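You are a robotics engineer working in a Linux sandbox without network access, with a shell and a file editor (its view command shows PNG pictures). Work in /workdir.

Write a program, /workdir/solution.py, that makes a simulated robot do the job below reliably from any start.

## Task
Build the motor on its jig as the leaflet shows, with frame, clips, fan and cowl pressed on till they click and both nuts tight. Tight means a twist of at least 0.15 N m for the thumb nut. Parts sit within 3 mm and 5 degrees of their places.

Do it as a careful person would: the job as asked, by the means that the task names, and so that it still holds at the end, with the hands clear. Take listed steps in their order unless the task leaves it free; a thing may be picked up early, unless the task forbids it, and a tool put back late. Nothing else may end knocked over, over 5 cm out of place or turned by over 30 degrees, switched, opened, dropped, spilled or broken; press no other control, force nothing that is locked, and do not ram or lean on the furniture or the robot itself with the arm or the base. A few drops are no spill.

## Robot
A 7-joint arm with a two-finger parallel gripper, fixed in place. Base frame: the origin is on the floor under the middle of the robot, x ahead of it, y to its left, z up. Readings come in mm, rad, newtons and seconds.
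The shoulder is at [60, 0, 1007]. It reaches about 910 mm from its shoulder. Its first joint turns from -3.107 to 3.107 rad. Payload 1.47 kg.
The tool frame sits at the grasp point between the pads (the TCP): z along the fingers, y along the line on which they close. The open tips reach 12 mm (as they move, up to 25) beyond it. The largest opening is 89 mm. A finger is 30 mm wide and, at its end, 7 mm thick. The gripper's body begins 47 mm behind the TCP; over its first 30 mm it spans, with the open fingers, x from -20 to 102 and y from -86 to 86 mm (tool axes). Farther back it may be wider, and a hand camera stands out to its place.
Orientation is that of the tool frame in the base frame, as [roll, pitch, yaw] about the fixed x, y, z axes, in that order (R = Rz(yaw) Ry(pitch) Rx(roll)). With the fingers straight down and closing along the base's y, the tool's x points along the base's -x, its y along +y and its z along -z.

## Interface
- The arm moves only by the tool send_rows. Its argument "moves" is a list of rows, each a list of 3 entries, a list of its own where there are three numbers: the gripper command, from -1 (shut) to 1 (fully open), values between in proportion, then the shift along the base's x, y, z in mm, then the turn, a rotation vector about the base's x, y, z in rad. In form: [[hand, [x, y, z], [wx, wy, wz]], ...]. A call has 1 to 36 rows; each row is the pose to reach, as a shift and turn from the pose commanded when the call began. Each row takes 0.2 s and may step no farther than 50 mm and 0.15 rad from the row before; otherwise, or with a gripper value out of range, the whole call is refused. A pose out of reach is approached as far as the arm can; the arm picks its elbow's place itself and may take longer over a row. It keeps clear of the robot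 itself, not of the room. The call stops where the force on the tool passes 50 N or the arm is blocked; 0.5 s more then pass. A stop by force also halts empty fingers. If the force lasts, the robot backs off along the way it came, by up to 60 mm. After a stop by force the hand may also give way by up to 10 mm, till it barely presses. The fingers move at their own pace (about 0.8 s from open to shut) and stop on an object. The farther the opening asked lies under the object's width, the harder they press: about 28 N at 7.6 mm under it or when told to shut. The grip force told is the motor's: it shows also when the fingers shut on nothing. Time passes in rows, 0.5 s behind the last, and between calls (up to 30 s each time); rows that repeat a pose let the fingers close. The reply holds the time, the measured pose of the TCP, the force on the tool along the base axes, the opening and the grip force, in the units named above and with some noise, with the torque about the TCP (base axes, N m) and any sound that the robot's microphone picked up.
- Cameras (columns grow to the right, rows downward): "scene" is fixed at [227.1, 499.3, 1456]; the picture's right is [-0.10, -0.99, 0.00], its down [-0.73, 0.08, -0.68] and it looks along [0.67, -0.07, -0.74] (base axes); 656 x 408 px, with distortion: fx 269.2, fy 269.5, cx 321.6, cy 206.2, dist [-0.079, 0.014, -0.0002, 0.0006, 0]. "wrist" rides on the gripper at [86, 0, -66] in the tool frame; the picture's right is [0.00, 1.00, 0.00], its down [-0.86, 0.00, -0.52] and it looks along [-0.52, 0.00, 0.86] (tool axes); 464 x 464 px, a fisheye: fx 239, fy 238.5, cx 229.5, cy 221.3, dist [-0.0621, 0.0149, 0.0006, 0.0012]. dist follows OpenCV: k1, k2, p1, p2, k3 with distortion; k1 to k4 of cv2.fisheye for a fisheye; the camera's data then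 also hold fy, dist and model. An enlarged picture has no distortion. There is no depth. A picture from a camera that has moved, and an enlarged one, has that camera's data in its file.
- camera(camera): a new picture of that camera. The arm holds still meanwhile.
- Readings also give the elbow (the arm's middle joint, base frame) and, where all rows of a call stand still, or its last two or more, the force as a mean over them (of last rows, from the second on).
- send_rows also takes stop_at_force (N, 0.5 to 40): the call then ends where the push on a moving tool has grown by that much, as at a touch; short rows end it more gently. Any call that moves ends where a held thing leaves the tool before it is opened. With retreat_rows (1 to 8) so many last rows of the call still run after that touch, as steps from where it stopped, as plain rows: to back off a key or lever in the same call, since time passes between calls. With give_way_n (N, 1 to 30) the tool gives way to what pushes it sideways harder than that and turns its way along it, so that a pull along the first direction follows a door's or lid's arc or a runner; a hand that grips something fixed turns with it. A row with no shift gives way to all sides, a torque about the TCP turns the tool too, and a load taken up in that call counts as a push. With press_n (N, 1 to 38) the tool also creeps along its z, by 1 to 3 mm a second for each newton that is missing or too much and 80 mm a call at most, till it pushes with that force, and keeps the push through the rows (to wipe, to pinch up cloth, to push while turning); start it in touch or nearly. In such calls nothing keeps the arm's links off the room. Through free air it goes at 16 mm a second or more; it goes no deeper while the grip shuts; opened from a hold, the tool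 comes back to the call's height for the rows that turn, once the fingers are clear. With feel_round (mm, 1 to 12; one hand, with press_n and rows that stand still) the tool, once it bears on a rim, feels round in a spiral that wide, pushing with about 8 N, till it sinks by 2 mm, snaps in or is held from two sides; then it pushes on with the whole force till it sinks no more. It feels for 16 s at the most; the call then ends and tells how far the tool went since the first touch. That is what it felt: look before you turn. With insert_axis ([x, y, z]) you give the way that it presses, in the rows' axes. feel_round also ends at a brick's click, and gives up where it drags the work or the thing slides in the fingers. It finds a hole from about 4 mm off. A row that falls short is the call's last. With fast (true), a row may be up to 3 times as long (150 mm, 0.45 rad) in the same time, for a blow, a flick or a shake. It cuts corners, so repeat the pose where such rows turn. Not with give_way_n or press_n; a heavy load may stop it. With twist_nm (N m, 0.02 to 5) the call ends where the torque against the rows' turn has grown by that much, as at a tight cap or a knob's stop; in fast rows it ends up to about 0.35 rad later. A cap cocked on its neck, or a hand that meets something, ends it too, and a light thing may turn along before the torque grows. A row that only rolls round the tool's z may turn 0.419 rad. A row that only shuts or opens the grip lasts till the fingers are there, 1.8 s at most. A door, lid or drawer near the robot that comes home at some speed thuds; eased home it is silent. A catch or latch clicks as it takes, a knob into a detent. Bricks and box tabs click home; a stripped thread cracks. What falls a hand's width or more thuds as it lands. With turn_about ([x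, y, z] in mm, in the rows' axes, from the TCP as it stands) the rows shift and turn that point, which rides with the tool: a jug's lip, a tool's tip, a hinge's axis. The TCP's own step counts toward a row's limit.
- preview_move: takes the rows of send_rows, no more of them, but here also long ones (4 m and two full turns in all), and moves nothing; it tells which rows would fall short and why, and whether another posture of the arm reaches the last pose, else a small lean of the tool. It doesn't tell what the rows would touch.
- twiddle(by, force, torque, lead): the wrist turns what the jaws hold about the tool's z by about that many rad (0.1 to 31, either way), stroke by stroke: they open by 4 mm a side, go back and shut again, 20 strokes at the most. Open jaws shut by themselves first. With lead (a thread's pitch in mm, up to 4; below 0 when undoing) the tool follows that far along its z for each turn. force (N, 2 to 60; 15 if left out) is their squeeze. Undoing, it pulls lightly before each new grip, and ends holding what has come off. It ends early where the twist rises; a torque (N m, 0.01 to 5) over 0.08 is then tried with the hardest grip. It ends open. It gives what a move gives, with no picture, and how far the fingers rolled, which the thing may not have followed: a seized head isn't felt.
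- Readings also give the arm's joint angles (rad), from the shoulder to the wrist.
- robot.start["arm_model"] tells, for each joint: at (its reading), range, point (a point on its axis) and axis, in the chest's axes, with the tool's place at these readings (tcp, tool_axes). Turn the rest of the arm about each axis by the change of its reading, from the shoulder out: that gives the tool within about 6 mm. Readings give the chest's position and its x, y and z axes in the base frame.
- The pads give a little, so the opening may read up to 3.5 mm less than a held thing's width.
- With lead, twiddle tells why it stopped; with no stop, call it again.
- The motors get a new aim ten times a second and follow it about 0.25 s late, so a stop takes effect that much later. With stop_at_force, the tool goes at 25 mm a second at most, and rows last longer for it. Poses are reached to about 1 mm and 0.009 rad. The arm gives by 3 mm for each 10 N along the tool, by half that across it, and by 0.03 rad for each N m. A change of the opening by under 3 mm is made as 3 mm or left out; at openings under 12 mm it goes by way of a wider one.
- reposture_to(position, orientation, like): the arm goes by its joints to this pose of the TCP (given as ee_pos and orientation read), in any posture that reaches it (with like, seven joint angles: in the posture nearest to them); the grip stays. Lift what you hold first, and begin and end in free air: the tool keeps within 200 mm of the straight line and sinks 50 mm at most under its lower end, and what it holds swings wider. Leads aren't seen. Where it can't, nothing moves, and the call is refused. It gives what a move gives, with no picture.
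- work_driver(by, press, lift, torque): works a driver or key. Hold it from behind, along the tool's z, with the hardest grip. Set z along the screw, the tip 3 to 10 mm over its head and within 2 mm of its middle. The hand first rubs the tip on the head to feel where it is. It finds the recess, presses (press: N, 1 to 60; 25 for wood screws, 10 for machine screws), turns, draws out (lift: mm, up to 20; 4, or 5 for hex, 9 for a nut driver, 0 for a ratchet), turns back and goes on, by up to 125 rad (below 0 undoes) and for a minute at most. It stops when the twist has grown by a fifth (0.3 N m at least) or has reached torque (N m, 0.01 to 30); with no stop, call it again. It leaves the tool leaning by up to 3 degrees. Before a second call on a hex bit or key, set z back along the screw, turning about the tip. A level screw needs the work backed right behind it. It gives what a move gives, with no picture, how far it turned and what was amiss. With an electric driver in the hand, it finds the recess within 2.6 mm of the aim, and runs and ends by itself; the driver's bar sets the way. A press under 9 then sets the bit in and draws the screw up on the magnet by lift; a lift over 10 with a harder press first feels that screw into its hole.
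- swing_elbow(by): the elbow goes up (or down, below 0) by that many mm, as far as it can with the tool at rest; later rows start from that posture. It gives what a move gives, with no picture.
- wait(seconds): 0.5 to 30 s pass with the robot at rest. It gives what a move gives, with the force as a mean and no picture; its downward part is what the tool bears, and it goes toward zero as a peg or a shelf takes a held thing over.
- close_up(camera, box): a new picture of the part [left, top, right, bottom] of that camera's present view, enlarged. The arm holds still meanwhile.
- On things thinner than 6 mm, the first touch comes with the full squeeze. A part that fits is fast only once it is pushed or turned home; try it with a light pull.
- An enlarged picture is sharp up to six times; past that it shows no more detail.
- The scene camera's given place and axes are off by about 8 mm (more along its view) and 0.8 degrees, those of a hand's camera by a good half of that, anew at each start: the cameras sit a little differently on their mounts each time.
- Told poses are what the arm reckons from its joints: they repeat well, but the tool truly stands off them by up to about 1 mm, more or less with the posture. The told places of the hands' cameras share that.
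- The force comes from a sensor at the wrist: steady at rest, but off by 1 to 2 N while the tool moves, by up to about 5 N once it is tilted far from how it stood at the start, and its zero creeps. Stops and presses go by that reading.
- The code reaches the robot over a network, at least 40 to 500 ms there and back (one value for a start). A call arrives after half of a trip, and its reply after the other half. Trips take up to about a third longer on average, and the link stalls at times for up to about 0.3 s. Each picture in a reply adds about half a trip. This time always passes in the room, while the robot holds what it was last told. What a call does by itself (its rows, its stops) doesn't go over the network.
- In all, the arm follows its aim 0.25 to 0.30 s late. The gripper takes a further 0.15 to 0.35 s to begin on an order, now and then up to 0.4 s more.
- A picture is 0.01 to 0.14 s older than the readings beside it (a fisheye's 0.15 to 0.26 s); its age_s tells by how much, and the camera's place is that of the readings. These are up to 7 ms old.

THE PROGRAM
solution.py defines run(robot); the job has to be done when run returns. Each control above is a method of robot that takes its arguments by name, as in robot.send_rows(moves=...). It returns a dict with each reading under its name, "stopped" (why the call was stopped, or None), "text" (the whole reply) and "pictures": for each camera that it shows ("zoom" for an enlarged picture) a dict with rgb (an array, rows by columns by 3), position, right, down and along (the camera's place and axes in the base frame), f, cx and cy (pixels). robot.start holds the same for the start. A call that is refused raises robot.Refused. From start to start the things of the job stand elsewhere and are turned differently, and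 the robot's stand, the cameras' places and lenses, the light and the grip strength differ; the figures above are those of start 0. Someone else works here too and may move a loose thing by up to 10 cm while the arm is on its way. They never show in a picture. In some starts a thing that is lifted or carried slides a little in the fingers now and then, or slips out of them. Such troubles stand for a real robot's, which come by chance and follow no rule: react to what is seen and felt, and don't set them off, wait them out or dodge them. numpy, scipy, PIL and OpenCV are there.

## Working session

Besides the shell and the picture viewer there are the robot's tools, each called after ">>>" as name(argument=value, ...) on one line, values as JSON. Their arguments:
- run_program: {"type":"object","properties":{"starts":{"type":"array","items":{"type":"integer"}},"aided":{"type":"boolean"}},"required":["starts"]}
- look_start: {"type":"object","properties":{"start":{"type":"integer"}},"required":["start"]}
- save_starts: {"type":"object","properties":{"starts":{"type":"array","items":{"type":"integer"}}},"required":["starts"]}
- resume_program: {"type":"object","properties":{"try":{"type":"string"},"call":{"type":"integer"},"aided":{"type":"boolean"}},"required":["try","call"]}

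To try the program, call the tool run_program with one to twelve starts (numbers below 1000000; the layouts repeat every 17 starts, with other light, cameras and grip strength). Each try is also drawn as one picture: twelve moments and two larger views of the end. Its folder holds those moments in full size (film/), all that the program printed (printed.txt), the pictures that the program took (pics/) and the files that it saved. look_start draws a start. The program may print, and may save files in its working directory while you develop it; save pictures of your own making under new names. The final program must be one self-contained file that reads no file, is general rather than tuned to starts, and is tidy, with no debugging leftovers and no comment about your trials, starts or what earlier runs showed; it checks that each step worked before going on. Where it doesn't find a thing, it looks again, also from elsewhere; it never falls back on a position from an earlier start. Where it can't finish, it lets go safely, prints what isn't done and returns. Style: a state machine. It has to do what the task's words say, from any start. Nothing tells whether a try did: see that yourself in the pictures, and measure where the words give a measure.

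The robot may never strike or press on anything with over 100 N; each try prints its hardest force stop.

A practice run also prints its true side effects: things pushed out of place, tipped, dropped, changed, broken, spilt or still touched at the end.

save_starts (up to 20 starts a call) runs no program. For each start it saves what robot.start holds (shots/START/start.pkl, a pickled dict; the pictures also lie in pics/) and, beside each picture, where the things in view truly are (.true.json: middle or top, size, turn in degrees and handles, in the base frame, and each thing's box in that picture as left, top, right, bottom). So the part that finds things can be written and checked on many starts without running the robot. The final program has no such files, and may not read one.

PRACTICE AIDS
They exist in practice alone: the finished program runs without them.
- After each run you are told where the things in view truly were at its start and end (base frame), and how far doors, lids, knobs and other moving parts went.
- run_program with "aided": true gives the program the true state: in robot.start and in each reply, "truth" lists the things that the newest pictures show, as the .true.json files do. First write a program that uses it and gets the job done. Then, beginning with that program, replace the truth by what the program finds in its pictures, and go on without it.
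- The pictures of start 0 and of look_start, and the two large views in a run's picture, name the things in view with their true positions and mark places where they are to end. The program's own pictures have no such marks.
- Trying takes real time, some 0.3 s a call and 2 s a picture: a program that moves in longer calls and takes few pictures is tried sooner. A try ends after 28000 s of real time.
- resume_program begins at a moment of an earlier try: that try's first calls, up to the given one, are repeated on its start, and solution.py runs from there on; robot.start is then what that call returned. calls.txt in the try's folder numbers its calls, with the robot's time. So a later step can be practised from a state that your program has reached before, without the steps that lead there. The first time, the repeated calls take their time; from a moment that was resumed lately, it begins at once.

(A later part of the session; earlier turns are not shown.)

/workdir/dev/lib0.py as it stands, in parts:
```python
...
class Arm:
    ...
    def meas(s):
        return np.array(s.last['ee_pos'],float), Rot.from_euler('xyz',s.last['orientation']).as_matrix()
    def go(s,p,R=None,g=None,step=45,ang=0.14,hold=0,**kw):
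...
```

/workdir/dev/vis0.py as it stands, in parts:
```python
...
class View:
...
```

View /workdir/dev/m.png

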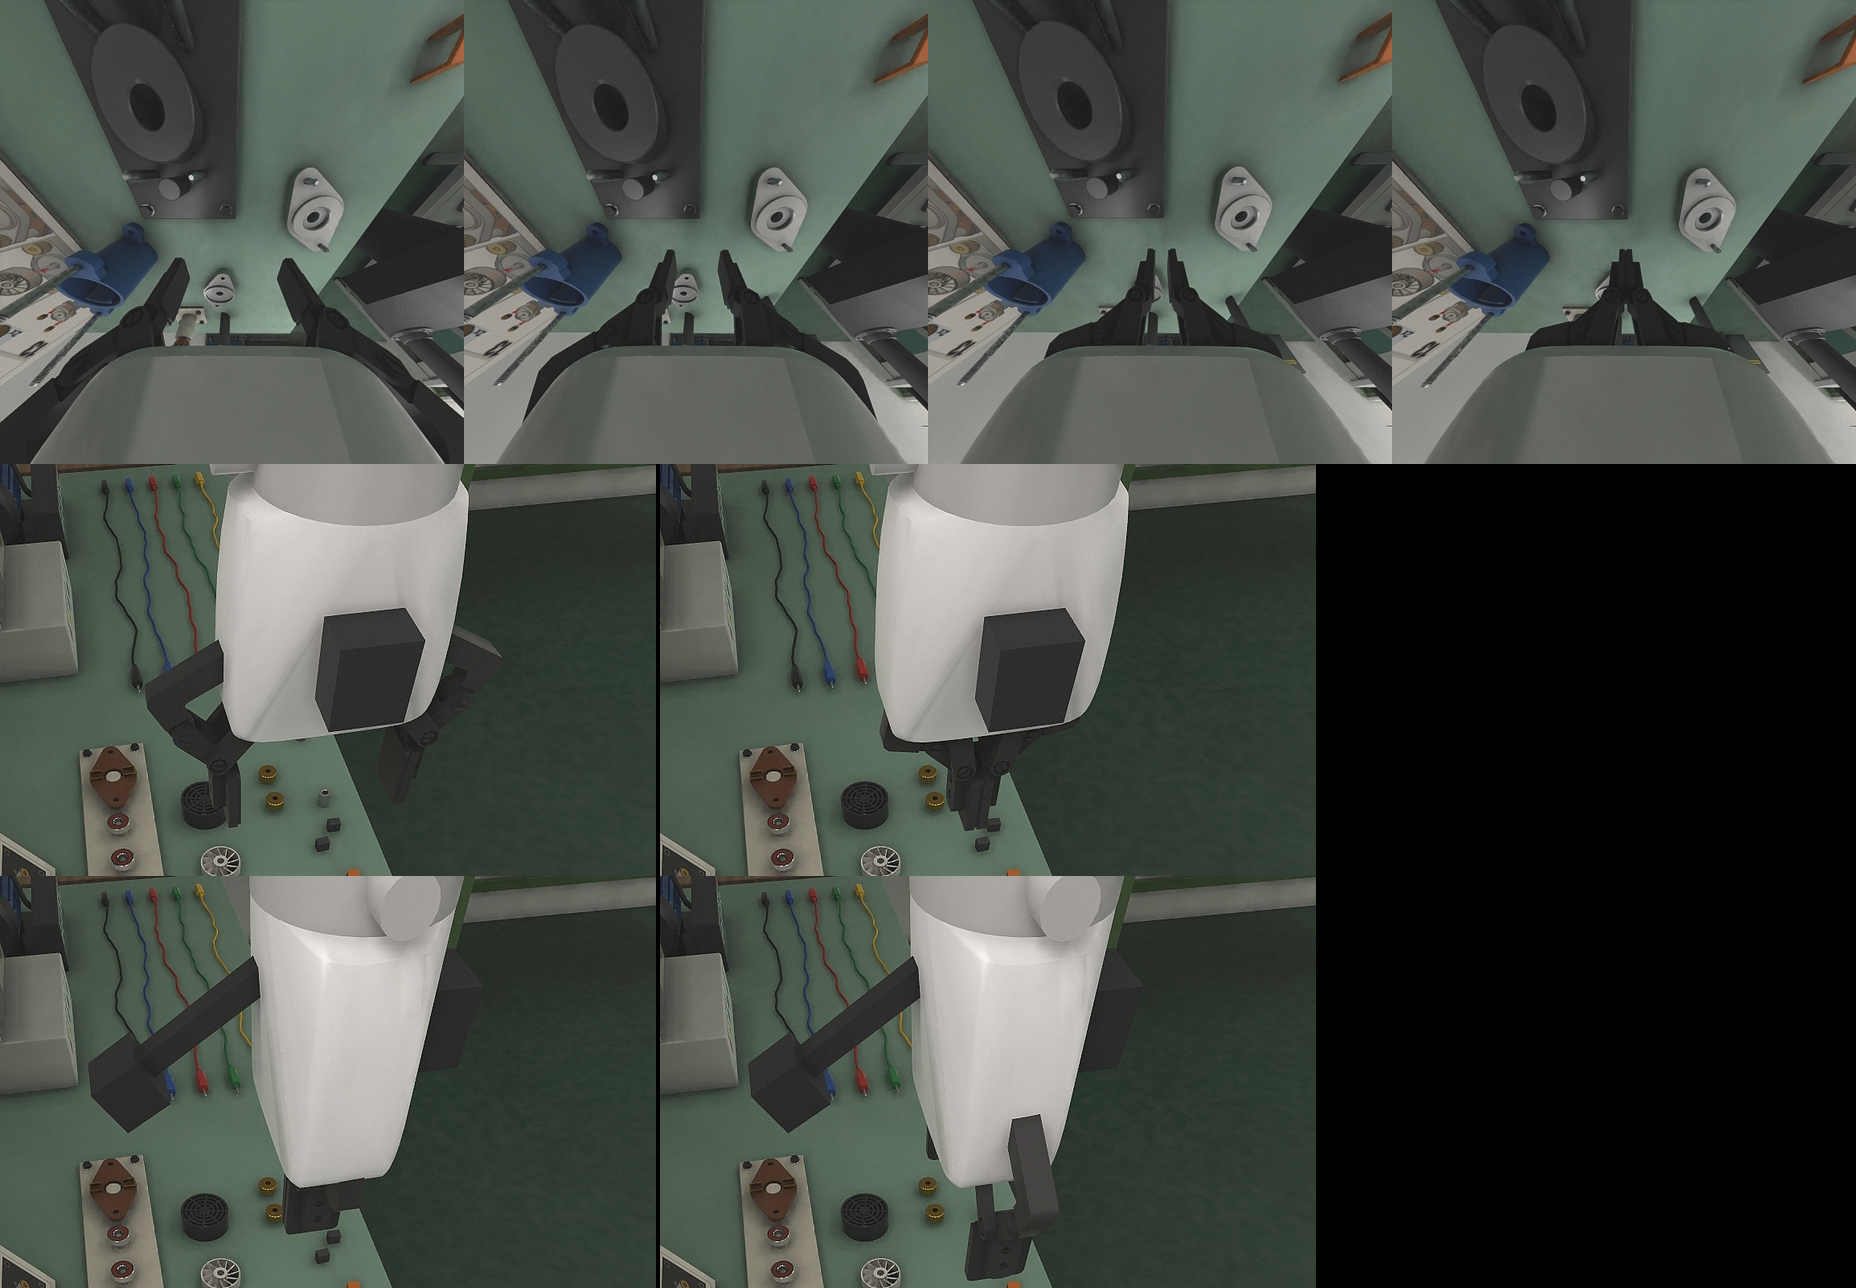

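```bash
cd /workdir
cat > dev/e1.py <<'EOF'
def Rz(phi,tilt=0.0):
    return Rot.from_euler('z',np.radians(phi)).as_matrix()@Rot.from_euler('y',-np.radians(tilt)).as_matrix()@np.diag([1.,-1,-1])
def run(robot):
    np.set_printoptions(precision=2,suppress=True)
    a=Arm(robot); log=[]
    R=Rz(-45); p=np.array([595,255,1000.])
    r=robot.reposture_to(position=list(p),orientation=list(Rot.from_matrix(R).as_euler('xyz')),like=[0.6,0,0,1.9,0,1.2,1.4])
    a.last=r; a.p=p; a.R=R
    def rep(tag):
        p,R=a.meas(); print(tag,a.last['time_s'],p-a.p,a.last['joint angles'])
    a.go([595,255,900],g=-.6,hold=4); rep('down')
    for i in range(14): a.go(a.p+[.25,0,0]); rep('x')
    for i in range(14): a.go(a.p+[0,0,-.5]); rep('z')
    for i in range(6): a.go(a.p+[0,0,-3],step=.5); rep('z3')
    for i in range(4): a.go(a.p+[0,0,-3],step=.5,stop_at_force=5); rep('z3s')
    for i in range(4): a.go(a.p+[0,0,-3],step=.5,give_way_n=2); rep('z3g')
    r=robot.send_rows(moves=[[-.6,[0,0,0],[0,0,0]]]*2,press_n=2); print(r['text'])
    r=robot.send_rows(moves=[[-.6,[0,0,0],[0,0,0]]]*2); print(r['ee_pos'])
    r=robot.send_rows(moves=[[-.6,[0,0,45*i],[0,0,0]] for i in (1,2,3)]); print(r['ee_pos'])
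    rows=[[-.6,[40*i,0,0],[0,0,0]] for i in range(1,9)]
    r=robot.preview_move(moves=rows); print(r)
    r=robot.send_rows(moves=rows); print(r['text'],r['stopped'])
    r=robot.send_rows(moves=[[-.6,[0,0,0],[0,0,0]]]*2); print(r['ee_pos'])
    r=robot.send_rows(moves=[[-.6,[-40,0,0],[0,0,0]]]*2); print(r['ee_pos'])
EOF
cat dev/lib0.py dev/e1.py > solution.py
```

```text
(no output)
```

>>> run_program(starts=[4])

```text
start 4: the program ran to its end; ended at 63 s after 51 calls; force stops 0; side effects: none; picture: runs/007_start4/film.png
truly, at the start (base frame, mm): drive end shield middle [442.0, 211.0, 752.0], turned -15.0 degrees; small ball bearing middle [765.0, 197.0, 762.0], turned -45.0 degrees; small ball bearing middle [804.0, 158.0, 762.0], turned -45.0 degrees; curved magnet middle [271.0, 309.0, 767.0], turned -33.0 degrees; curved magnet middle [334.0, 466.0, 767.0], turned 160.0 degrees; small armature middle [400.0, 520.0, 821.0], turned -45.0 degrees; brush plate middle [861.0, 101.0, 764.0], turned -45.0 degrees; small carbon brush middle [596.0, 40.0, 747.0], turned -40.0 degrees; spacer sleeve middle [630.0, -24.0, 750.0], turned -65.0 degrees; small carbon brush middle [600.0, 6.0, 747.0], turned -47.0 degrees; spacer sleeve middle [717.0, -113.0, 750.0], turned -24.0 degrees; fan end shield middle [420.0, 392.0, 748.0], turned -55.0 degrees; motor frame middle [563.0, 416.0, 795.0], turned -68.0 degrees; brush clip middle [492.0, 105.0, 748.0], turned -34.0 degrees; thumb nut middle [678.0, 15.0, 747.0], turned -36.0 degrees; brush clip middle [540.0, 68.0, 748.0], turned -55.0 degrees
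truly, at the end (base frame, mm): drive end shield middle [442.0, 211.0, 752.0], turned -15.0 degrees; small ball bearing middle [765.0, 197.0, 762.0], turned -45.0 degrees; small ball bearing middle [804.0, 158.0, 762.0], turned -45.0 degrees; curved magnet middle [271.0, 309.0, 767.0], turned -33.0 degrees; curved magnet middle [334.0, 466.0, 767.0], turned 160.0 degrees; small armature middle [400.0, 520.0, 821.0], turned -45.0 degrees; brush plate middle [861.0, 101.0, 764.0], turned -45.0 degrees; small carbon brush middle [596.0, 40.0, 747.0], turned -40.0 degrees; spacer sleeve middle [630.0, -24.0, 750.0], turned -65.0 degrees; small carbon brush middle [600.0, 6.0, 747.0], turned -47.0 degrees; spacer sleeve middle [717.0, -113.0, 750.0], turned -24.0 degrees; fan end shield middle [420.0, 392.0, 748.0], turned -55.0 degrees; motor frame middle [563.0, 416.0, 795.0], turned -68.0 degrees; brush clip middle [492.0, 105.0, 748.0], turned -34.0 degrees; thumb nut middle [678.0, 15.0, 747.0], turned -36.0 degrees; brush clip middle [540.0, 68.0, 748.0], turned -55.0 degrees
 0.03, 1.059, 1.211]
z3 31.4 [-0.9  0.   0. ] [0.485, 0.49, -0.052, 1.604, 0.03, 1.051, 1.211]
z3 33.2 [-0.7  0.  -0.1] [0.483, 0.494, -0.052, 1.607, 0.03, 1.044, 1.21]
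z3 35.1 [-0.6  0.  -0.2] [0.483, 0.497, -0.051, 1.609, 0.03, 1.037, 1.21]
z3 37.0 [-0.4  0.2 -0.3] [0.483, 0.503, -0.051, 1.613, 0.031, 1.03, 1.21]
z3 38.9 [-0.7  0.  -0.6] [0.483, 0.506, -0.051, 1.618, 0.031, 1.023, 1.21]
z3 40.7 [-0.5  0.   0.3] [0.483, 0.508, -0.051, 1.62, 0.031, 1.018, 1.21]
z3s 42.6 [-0.5 -0.2  0.2] [0.483, 0.511, -0.051, 1.625, 0.031, 1.009, 1.21]
z3s 44.4 [-0.6 -0.4  0.1] [0.483, 0.515, -0.051, 1.628, 0.031, 1.002, 1.21]
z3s 46.3 [-0.3 -0.1 -0.1] [0.483, 0.52, -0.051, 1.63, 0.031, 0.995, 1.208]
z3s 48.2 [-0.6 -0.3 -0.5] [0.483, 0.524, -0.051, 1.634, 0.031, 0.988, 1.208]
z3g 50.0 [-0.8 -0.2 -0.5] [0.483, 0.527, -0.051, 1.639, 0.033, 0.979, 1.208]
z3g 51.9 [-0.7 -0.4  0.3] [0.483, 0.531, -0.051, 1.641, 0.033, 0.974, 1.208]
z3g 53.8 [-0.5 -0.4  0. ] [0.483, 0.534, -0.051, 1.644, 0.033, 0.967, 1.208]
z3g 55.6 [-1.  -0.3 -0.5] [0.483, 0.538, -0.051, 1.648, 0.033, 0.96, 1.208]
time_s: 56.7
ee_pos: [597.7, 254.7, 848.3]
orientation: [3.14, 0.002, -0.787]
wrist_force: [0.1, 0.0, -0.1]
mean force: [0.16, -0.02, -0.23]
moment: [0.0, 0.02, 0.01]
opening: 17.7
grasp_force: 0.0
joint angles: [0.483, 0.541, -0.051, 1.649, 0.033, 0.955, 1.208]
elbow: [234.9, 88.8, 1230.9]
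joints allow a turn about the tool's z of: [2.269, -4.712]
chest position: [0.1, 0.1, 1006.9]
chest axes: [[1.0, 0.0, 0.0], [0.0, 1.0, 0.0], [0.0, 0.0, 1.0]]
[597.9, 254.8, 848.5]
[597.3, 255.0, 984.1]
{'stopped': None, 'text': 'would fall short: row 3, 4, 5, 6, 7, 8 (row 3: the arm is stretched; short by 22.0 mm and 0.0 rad; no clear posture reaches the last pose from here)', 'would fall short': 'row 3, 4, 5, 6, 7, 8 (row 3: the arm is stretched; short by 22.0 mm and 0.0 rad; no clear posture reaches the last pose from here)', 'pictures': {}}
time_s: 60.5
ee_pos: [696.0, 253.5, 983.0]
orientation: [-3.141, 0.002, -0.786]
wrist_force: [0.2, 0.0, -0.4]
moment: [0.0, 0.03, 0.0]
opening: 17.7
grasp_force: 0.0
joint angles: [0.393, 1.011, -0.054, 0.461, 0.047, 1.674, 1.155]
elbow: [315.8, 103.0, 1119.0]
out of reach, approached as far as the arm can: row 3 (row 3: the arm is stretched; short by 22.0 mm and 0.0 rad)
joints allow a turn about the tool's z of: [1.92, -4.363]
chest position: [0.1, 0.1, 1006.9]
chest axes: [[1.0, 0.0, 0.0], [0.0, 1.0, 0.0], [0.0, 0.0, 1.0]] None
[695.9, 253.7, 983.4]
[655.6, 254.3, 983.7]
```

```bash
cd /workdir; head -44 runs/007_start4/printed.txt
```

```text
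down 5.3 [0.5 0.  0.4] [0.487, 0.473, -0.052, 1.6, 0.028, 1.072, 1.213]
x 6.1 [0.25 0.   0.4 ] [0.487, 0.473, -0.052, 1.6, 0.028, 1.072, 1.213]
x 7.0 [0.  0.  0.4] [0.487, 0.473, -0.052, 1.6, 0.028, 1.072, 1.213]
x 7.9 [-0.25  0.    0.4 ] [0.487, 0.473, -0.052, 1.6, 0.028, 1.072, 1.213]
x 8.7 [-0.5  0.   0.4] [0.487, 0.473, -0.052, 1.6, 0.028, 1.072, 1.213]
x 9.6 [-0.75  0.    0.4 ] [0.487, 0.473, -0.052, 1.6, 0.028, 1.072, 1.213]
x 10.5 [-0.4  0.2  0.2] [0.487, 0.476, -0.052, 1.595, 0.03, 1.073, 1.213]
x 11.3 [-0.65  0.2   0.3 ] [0.487, 0.476, -0.052, 1.595, 0.03, 1.073, 1.213]
x 12.2 [-0.8  0.2  0.3] [0.487, 0.476, -0.052, 1.595, 0.03, 1.073, 1.213]
x 13.1 [-0.35 -0.5   0.4 ] [0.485, 0.476, -0.052, 1.593, 0.03, 1.073, 1.211]
x 13.9 [-0.6 -0.4  0.4] [0.485, 0.476, -0.052, 1.595, 0.03, 1.073, 1.211]
x 14.8 [-0.85 -0.4   0.4 ] [0.485, 0.476, -0.052, 1.595, 0.03, 1.073, 1.211]
x 15.7 [-0.4  0.3  0.2] [0.485, 0.48, -0.052, 1.588, 0.03, 1.075, 1.211]
x 16.5 [-0.65  0.3   0.2 ] [0.485, 0.48, -0.052, 1.59, 0.03, 1.075, 1.211]
x 17.4 [-0.9  0.3  0.2] [0.485, 0.48, -0.052, 1.59, 0.03, 1.075, 1.211]
z 18.3 [-1.1  0.1 -0.4] [0.485, 0.482, -0.052, 1.59, 0.03, 1.073, 1.211]
z 19.1 [-1.1  0.1  0.2] [0.485, 0.482, -0.052, 1.59, 0.03, 1.073, 1.211]
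z 20.0 [-0.8  0.2 -0.3] [0.485, 0.482, -0.052, 1.592, 0.03, 1.07, 1.211]
z 20.9 [-0.8  0.2  0.3] [0.485, 0.482, -0.052, 1.592, 0.03, 1.07, 1.211]
z 21.7 [-0.9  0.1 -0.3] [0.485, 0.483, -0.052, 1.593, 0.03, 1.068, 1.211]
z 22.6 [-0.9  0.1  0.3] [0.485, 0.483, -0.052, 1.593, 0.03, 1.068, 1.211]
z 23.5 [-0.7  0.  -0.2] [0.485, 0.483, -0.052, 1.595, 0.03, 1.066, 1.211]
z 24.3 [-0.7  0.   0.4] [0.485, 0.483, -0.052, 1.595, 0.03, 1.066, 1.211]
z 25.2 [-0.7 -0.1 -0.2] [0.485, 0.485, -0.052, 1.597, 0.03, 1.063, 1.211]
z 26.1 [-0.7 -0.1  0.3] [0.485, 0.485, -0.052, 1.597, 0.03, 1.063, 1.211]
z 26.9 [-0.6  0.  -0.2] [0.485, 0.487, -0.052, 1.597, 0.03, 1.061, 1.211]
z 27.8 [-0.6  0.   0.4] [0.485, 0.485, -0.052, 1.597, 0.03, 1.061, 1.211]
z 28.6 [-0.7  0.1  0. ] [0.485, 0.487, -0.052, 1.599, 0.03, 1.059, 1.211]
z 29.5 [-0.7  0.1  0.6] [0.485, 0.487, -0.052, 1.599, 0.03, 1.059, 1.211]
z3 31.4 [-0.9  0.   0. ] [0.485, 0.49, -0.052, 1.604, 0.03, 1.051, 1.211]
z3 33.2 [-0.7  0.  -0.1] [0.483, 0.494, -0.052, 1.607, 0.03, 1.044, 1.21]
z3 35.1 [-0.6  0.  -0.2] [0.483, 0.497, -0.051, 1.609, 0.03, 1.037, 1.21]
z3 37.0 [-0.4  0.2 -0.3] [0.483, 0.503, -0.051, 1.613, 0.031, 1.03, 1.21]
z3 38.9 [-0.7  0.  -0.6] [0.483, 0.506, -0.051, 1.618, 0.031, 1.023, 1.21]
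z3 40.7 [-0.5  0.   0.3] [0.483, 0.508, -0.051, 1.62, 0.031, 1.018, 1.21]
z3s 42.6 [-0.5 -0.2  0.2] [0.483, 0.511, -0.051, 1.625, 0.031, 1.009, 1.21]
z3s 44.4 [-0.6 -0.4  0.1] [0.483, 0.515, -0.051, 1.628, 0.031, 1.002, 1.21]
z3s 46.3 [-0.3 -0.1 -0.1] [0.483, 0.52, -0.051, 1.63, 0.031, 0.995, 1.208]
z3s 48.2 [-0.6 -0.3 -0.5] [0.483, 0.524, -0.051, 1.634, 0.031, 0.988, 1.208]
z3g 50.0 [-0.8 -0.2 -0.5] [0.483, 0.527, -0.051, 1.639, 0.033, 0.979, 1.208]
z3g 51.9 [-0.7 -0.4  0.3] [0.483, 0.531, -0.051, 1.641, 0.033, 0.974, 1.208]
z3g 53.8 [-0.5 -0.4  0. ] [0.483, 0.534, -0.051, 1.644, 0.033, 0.967, 1.208]
z3g 55.6 [-1.  -0.3 -0.5] [0.483, 0.538, -0.051, 1.648, 0.033, 0.96, 1.208]
time_s: 56.7
```

```bash
cd /workdir
cd dev; python3 -c "
from vis0 import *
np.set_printoptions(precision=2,suppress=True,linewidth=170)
for i in range(17):
    s=pickle.load(open(f'../shots/{i}/start.pkl','rb')); v=View(s['pictures']['wrist']); R=Rot.from_euler('xyz',s['orientation']).as_matrix()
    print(i,R.T@(v.p-s['ee_pos']),Rot.from_matrix(R.T@v.R@Rot.from_euler('z',-np.pi/2).as_matrix()).as_rotvec()*1000, s['pictures']['wrist']['age_s'])
log=pickle.load(open('../runs/005_start4/log.pkl','rb'))+pickle.load(open('../runs/006_start4/log.pkl','rb'))[:6]
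for l in log[::2]+log[-6:]:
    p,R=l['ee']; v=View(l['pic']); d=R.T@(v.p-p); print(l['name'],np.degrees(np.arctan2(R[1,0],R[0,0])).round(),d,R@(d-[86.5,0,-66.4]),Rot.from_matrix(R.T@v.R@Rot.from_euler('z',-np.pi/2).as_matrix()).as_rotvec()*1000)
"
```

```text
0 [ 86.37  -1.09 -66.67] [  -0.64 -543.17   -1.25] 0.231
1 [ 87.23  -0.54 -66.62] [  -1.29 -542.28   -0.18] 0.234
2 [ 87.    0.3 -66.7] [   0.11 -543.61   -0.24] 0.175
3 [ 86.47   0.69 -66.77] [  -0.13 -543.22   -1.18] 0.206
4 [ 85.77  -0.02 -66.47] [   1.97 -543.44    0.24] 0.229
5 [ 85.6   -0.17 -66.7 ] [  -0.48 -541.14    0.87] 0.227
6 [ 86.5   -0.57 -66.6 ] [   0.03 -545.03    0.09] 0.2
7 [ 85.53  -0.27 -66.74] [   1.2  -541.94    0.78] 0.246
8 [ 86.7    0.58 -66.5 ] [   1.55 -542.17    1.78] 0.2
9 [ 86.37  -0.58 -66.47] [  -0.6  -540.75    1.83] 0.25
10 [ 86.9   -0.09 -66.7 ] [   0.17 -543.7    -0.43] 0.179
11 [ 86.2    0.71 -66.8 ] [  -1.68 -541.45    0.37] 0.175
12 [ 86.1   -0.94 -66.8 ] [  -0.19 -542.17   -2.02] 0.213
13 [ 86.3   -0.54 -66.6 ] [   2.13 -544.     -0.91] 0.222
14 [ 87.2   -0.58 -66.8 ] [   0.24 -544.06   -0.11] 0.237
15 [ 85.9   -0.58 -66.7 ] [  -0.35 -543.11   -0.61] 0.182
16 [ 86.2   0.7 -66.4] [  -0.69 -544.28    2.23] 0.231
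jig -130.0 [ 86.34  -0.72 -66.06] [ 0.65 -0.34 -0.34] [   1.6  -543.86   -1.06]
jig 45.0 [ 86.98   0.34 -66.6 ] [0.58 0.09 0.2 ] [  -1.65 -543.93   -0.31]
jig 135.0 [ 85.71   0.78 -66.87] [ 1.1  -0.01  0.47] [   1.89 -544.01    0.24]
jig -45.0 [ 87.11  -0.32 -66.73] [ 0.65 -0.21  0.33] [  -0.73 -542.83    1.8 ]
dshield -45.0 [ 87.27  -0.25 -66.66] [ 0.72 -0.36  0.26] [  -0.04 -542.92    1.1 ]
fshield -45.0 [ 87.04  -0.18 -66.8 ] [ 0.51 -0.26  0.4 ] [  -0.61 -543.18   -0.24]
fshield -135.0 [ 86.56  -0.73 -66.47] [ 0.47 -0.55  0.07] [  -0.08 -542.93   -0.24]
magnet -45.0 [ 86.99  -0.42 -66.55] [ 0.65 -0.05  0.15] [   0.02 -542.81    0.85]
clip 10.0 [ 86.98   0.52 -66.86] [ 0.56 -0.43  0.46] [  -0.48 -543.92    0.49]
clip -135.0 [ 86.06  -0.5  -66.8 ] [ 0.67 -0.04  0.4 ] [   1.15 -542.81   -0.71]
brush -45.0 [ 86.99  -0.5  -66.65] [0.7  0.   0.25] [  -1.48 -541.57    0.03]
sleeve 10.0 [ 87.15   0.35 -66.4 ] [ 0.7  -0.23  0.  ] [  -0.68 -543.62    1.74]
sleeve -135.0 [ 86.28  -0.48 -66.57] [ 0.5  -0.18  0.17] [   2.65 -543.08    0.35]
nut -45.0 [ 86.76  -0.1  -66.7 ] [ 0.26 -0.11  0.3 ] [   0.25 -542.46    0.76]
fan 10.0 [ 87.07   0.62 -66.55] [ 0.66 -0.51  0.15] [  -0.32 -544.12    1.15]
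fan -135.0 [ 86.13  -0.48 -66.57] [ 0.6  -0.08  0.17] [   1.43 -542.87    0.38]
cowl -36.0 [ 87.06  -0.28 -66.7 ] [ 0.61 -0.1   0.3 ] [  -0.21 -542.15    0.44]
frame -36.0 [ 86.96   0.16 -66.47] [ 0.28 -0.4   0.07] [  -0.02 -541.61    0.45]
frame -126.0 [ 85.99  -0.69 -66.77] [0.86 0.01 0.37] [   0.4  -541.92    0.5 ]
arm -125.0 [ 85.67  -1.05 -66.37] [1.32 0.04 0.23] [  -0.42 -542.81   -0.78]
bear -126.0 [ 86.14  -0.72 -66.87] [ 0.79 -0.13  0.47] [   0.79 -543.1    -0.38]
plate -81.0 [ 86.54  -0.97 -66.58] [0.91 0.1  0.37] [  -0.46 -541.45    1.15]
fing -45.0 [ 86.9   -0.31 -66.6 ] [ 0.51 -0.07  0.2 ] [   1.04 -541.98    0.29]
fing -45.0 [ 86.83  -0.24 -66.4 ] [ 0.41 -0.06  0.  ] [  -0.82 -541.87    0.77]
fing -45.0 [ 86.97  -0.53 -66.5 ] [0.71 0.04 0.1 ] [  -0.77 -542.14    0.62]
fing -45.0 [ 86.9   -0.31 -66.6 ] [ 0.51 -0.07  0.2 ] [   1.04 -541.98    0.29]
fing -45.0 [ 86.9   -0.17 -66.8 ] [ 0.41 -0.17  0.4 ] [   1.07 -541.95    0.3 ]
fing -45.0 [ 86.83  -0.24 -66.4 ] [ 0.41 -0.06  0.  ] [  -0.82 -541.87    0.77]
fing -45.0 [ 87.04  -0.32 -66.7 ] [ 0.61 -0.16  0.3 ] [  -0.66 -541.84    0.78]
fing -45.0 [ 86.97  -0.53 -66.5 ] [0.71 0.04 0.1 ] [  -0.77 -542.14    0.62]
fing -45.0 [ 86.62  -0.32 -66.8 ] [0.31 0.14 0.4 ] [  -0.8  -541.71    0.61]
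```

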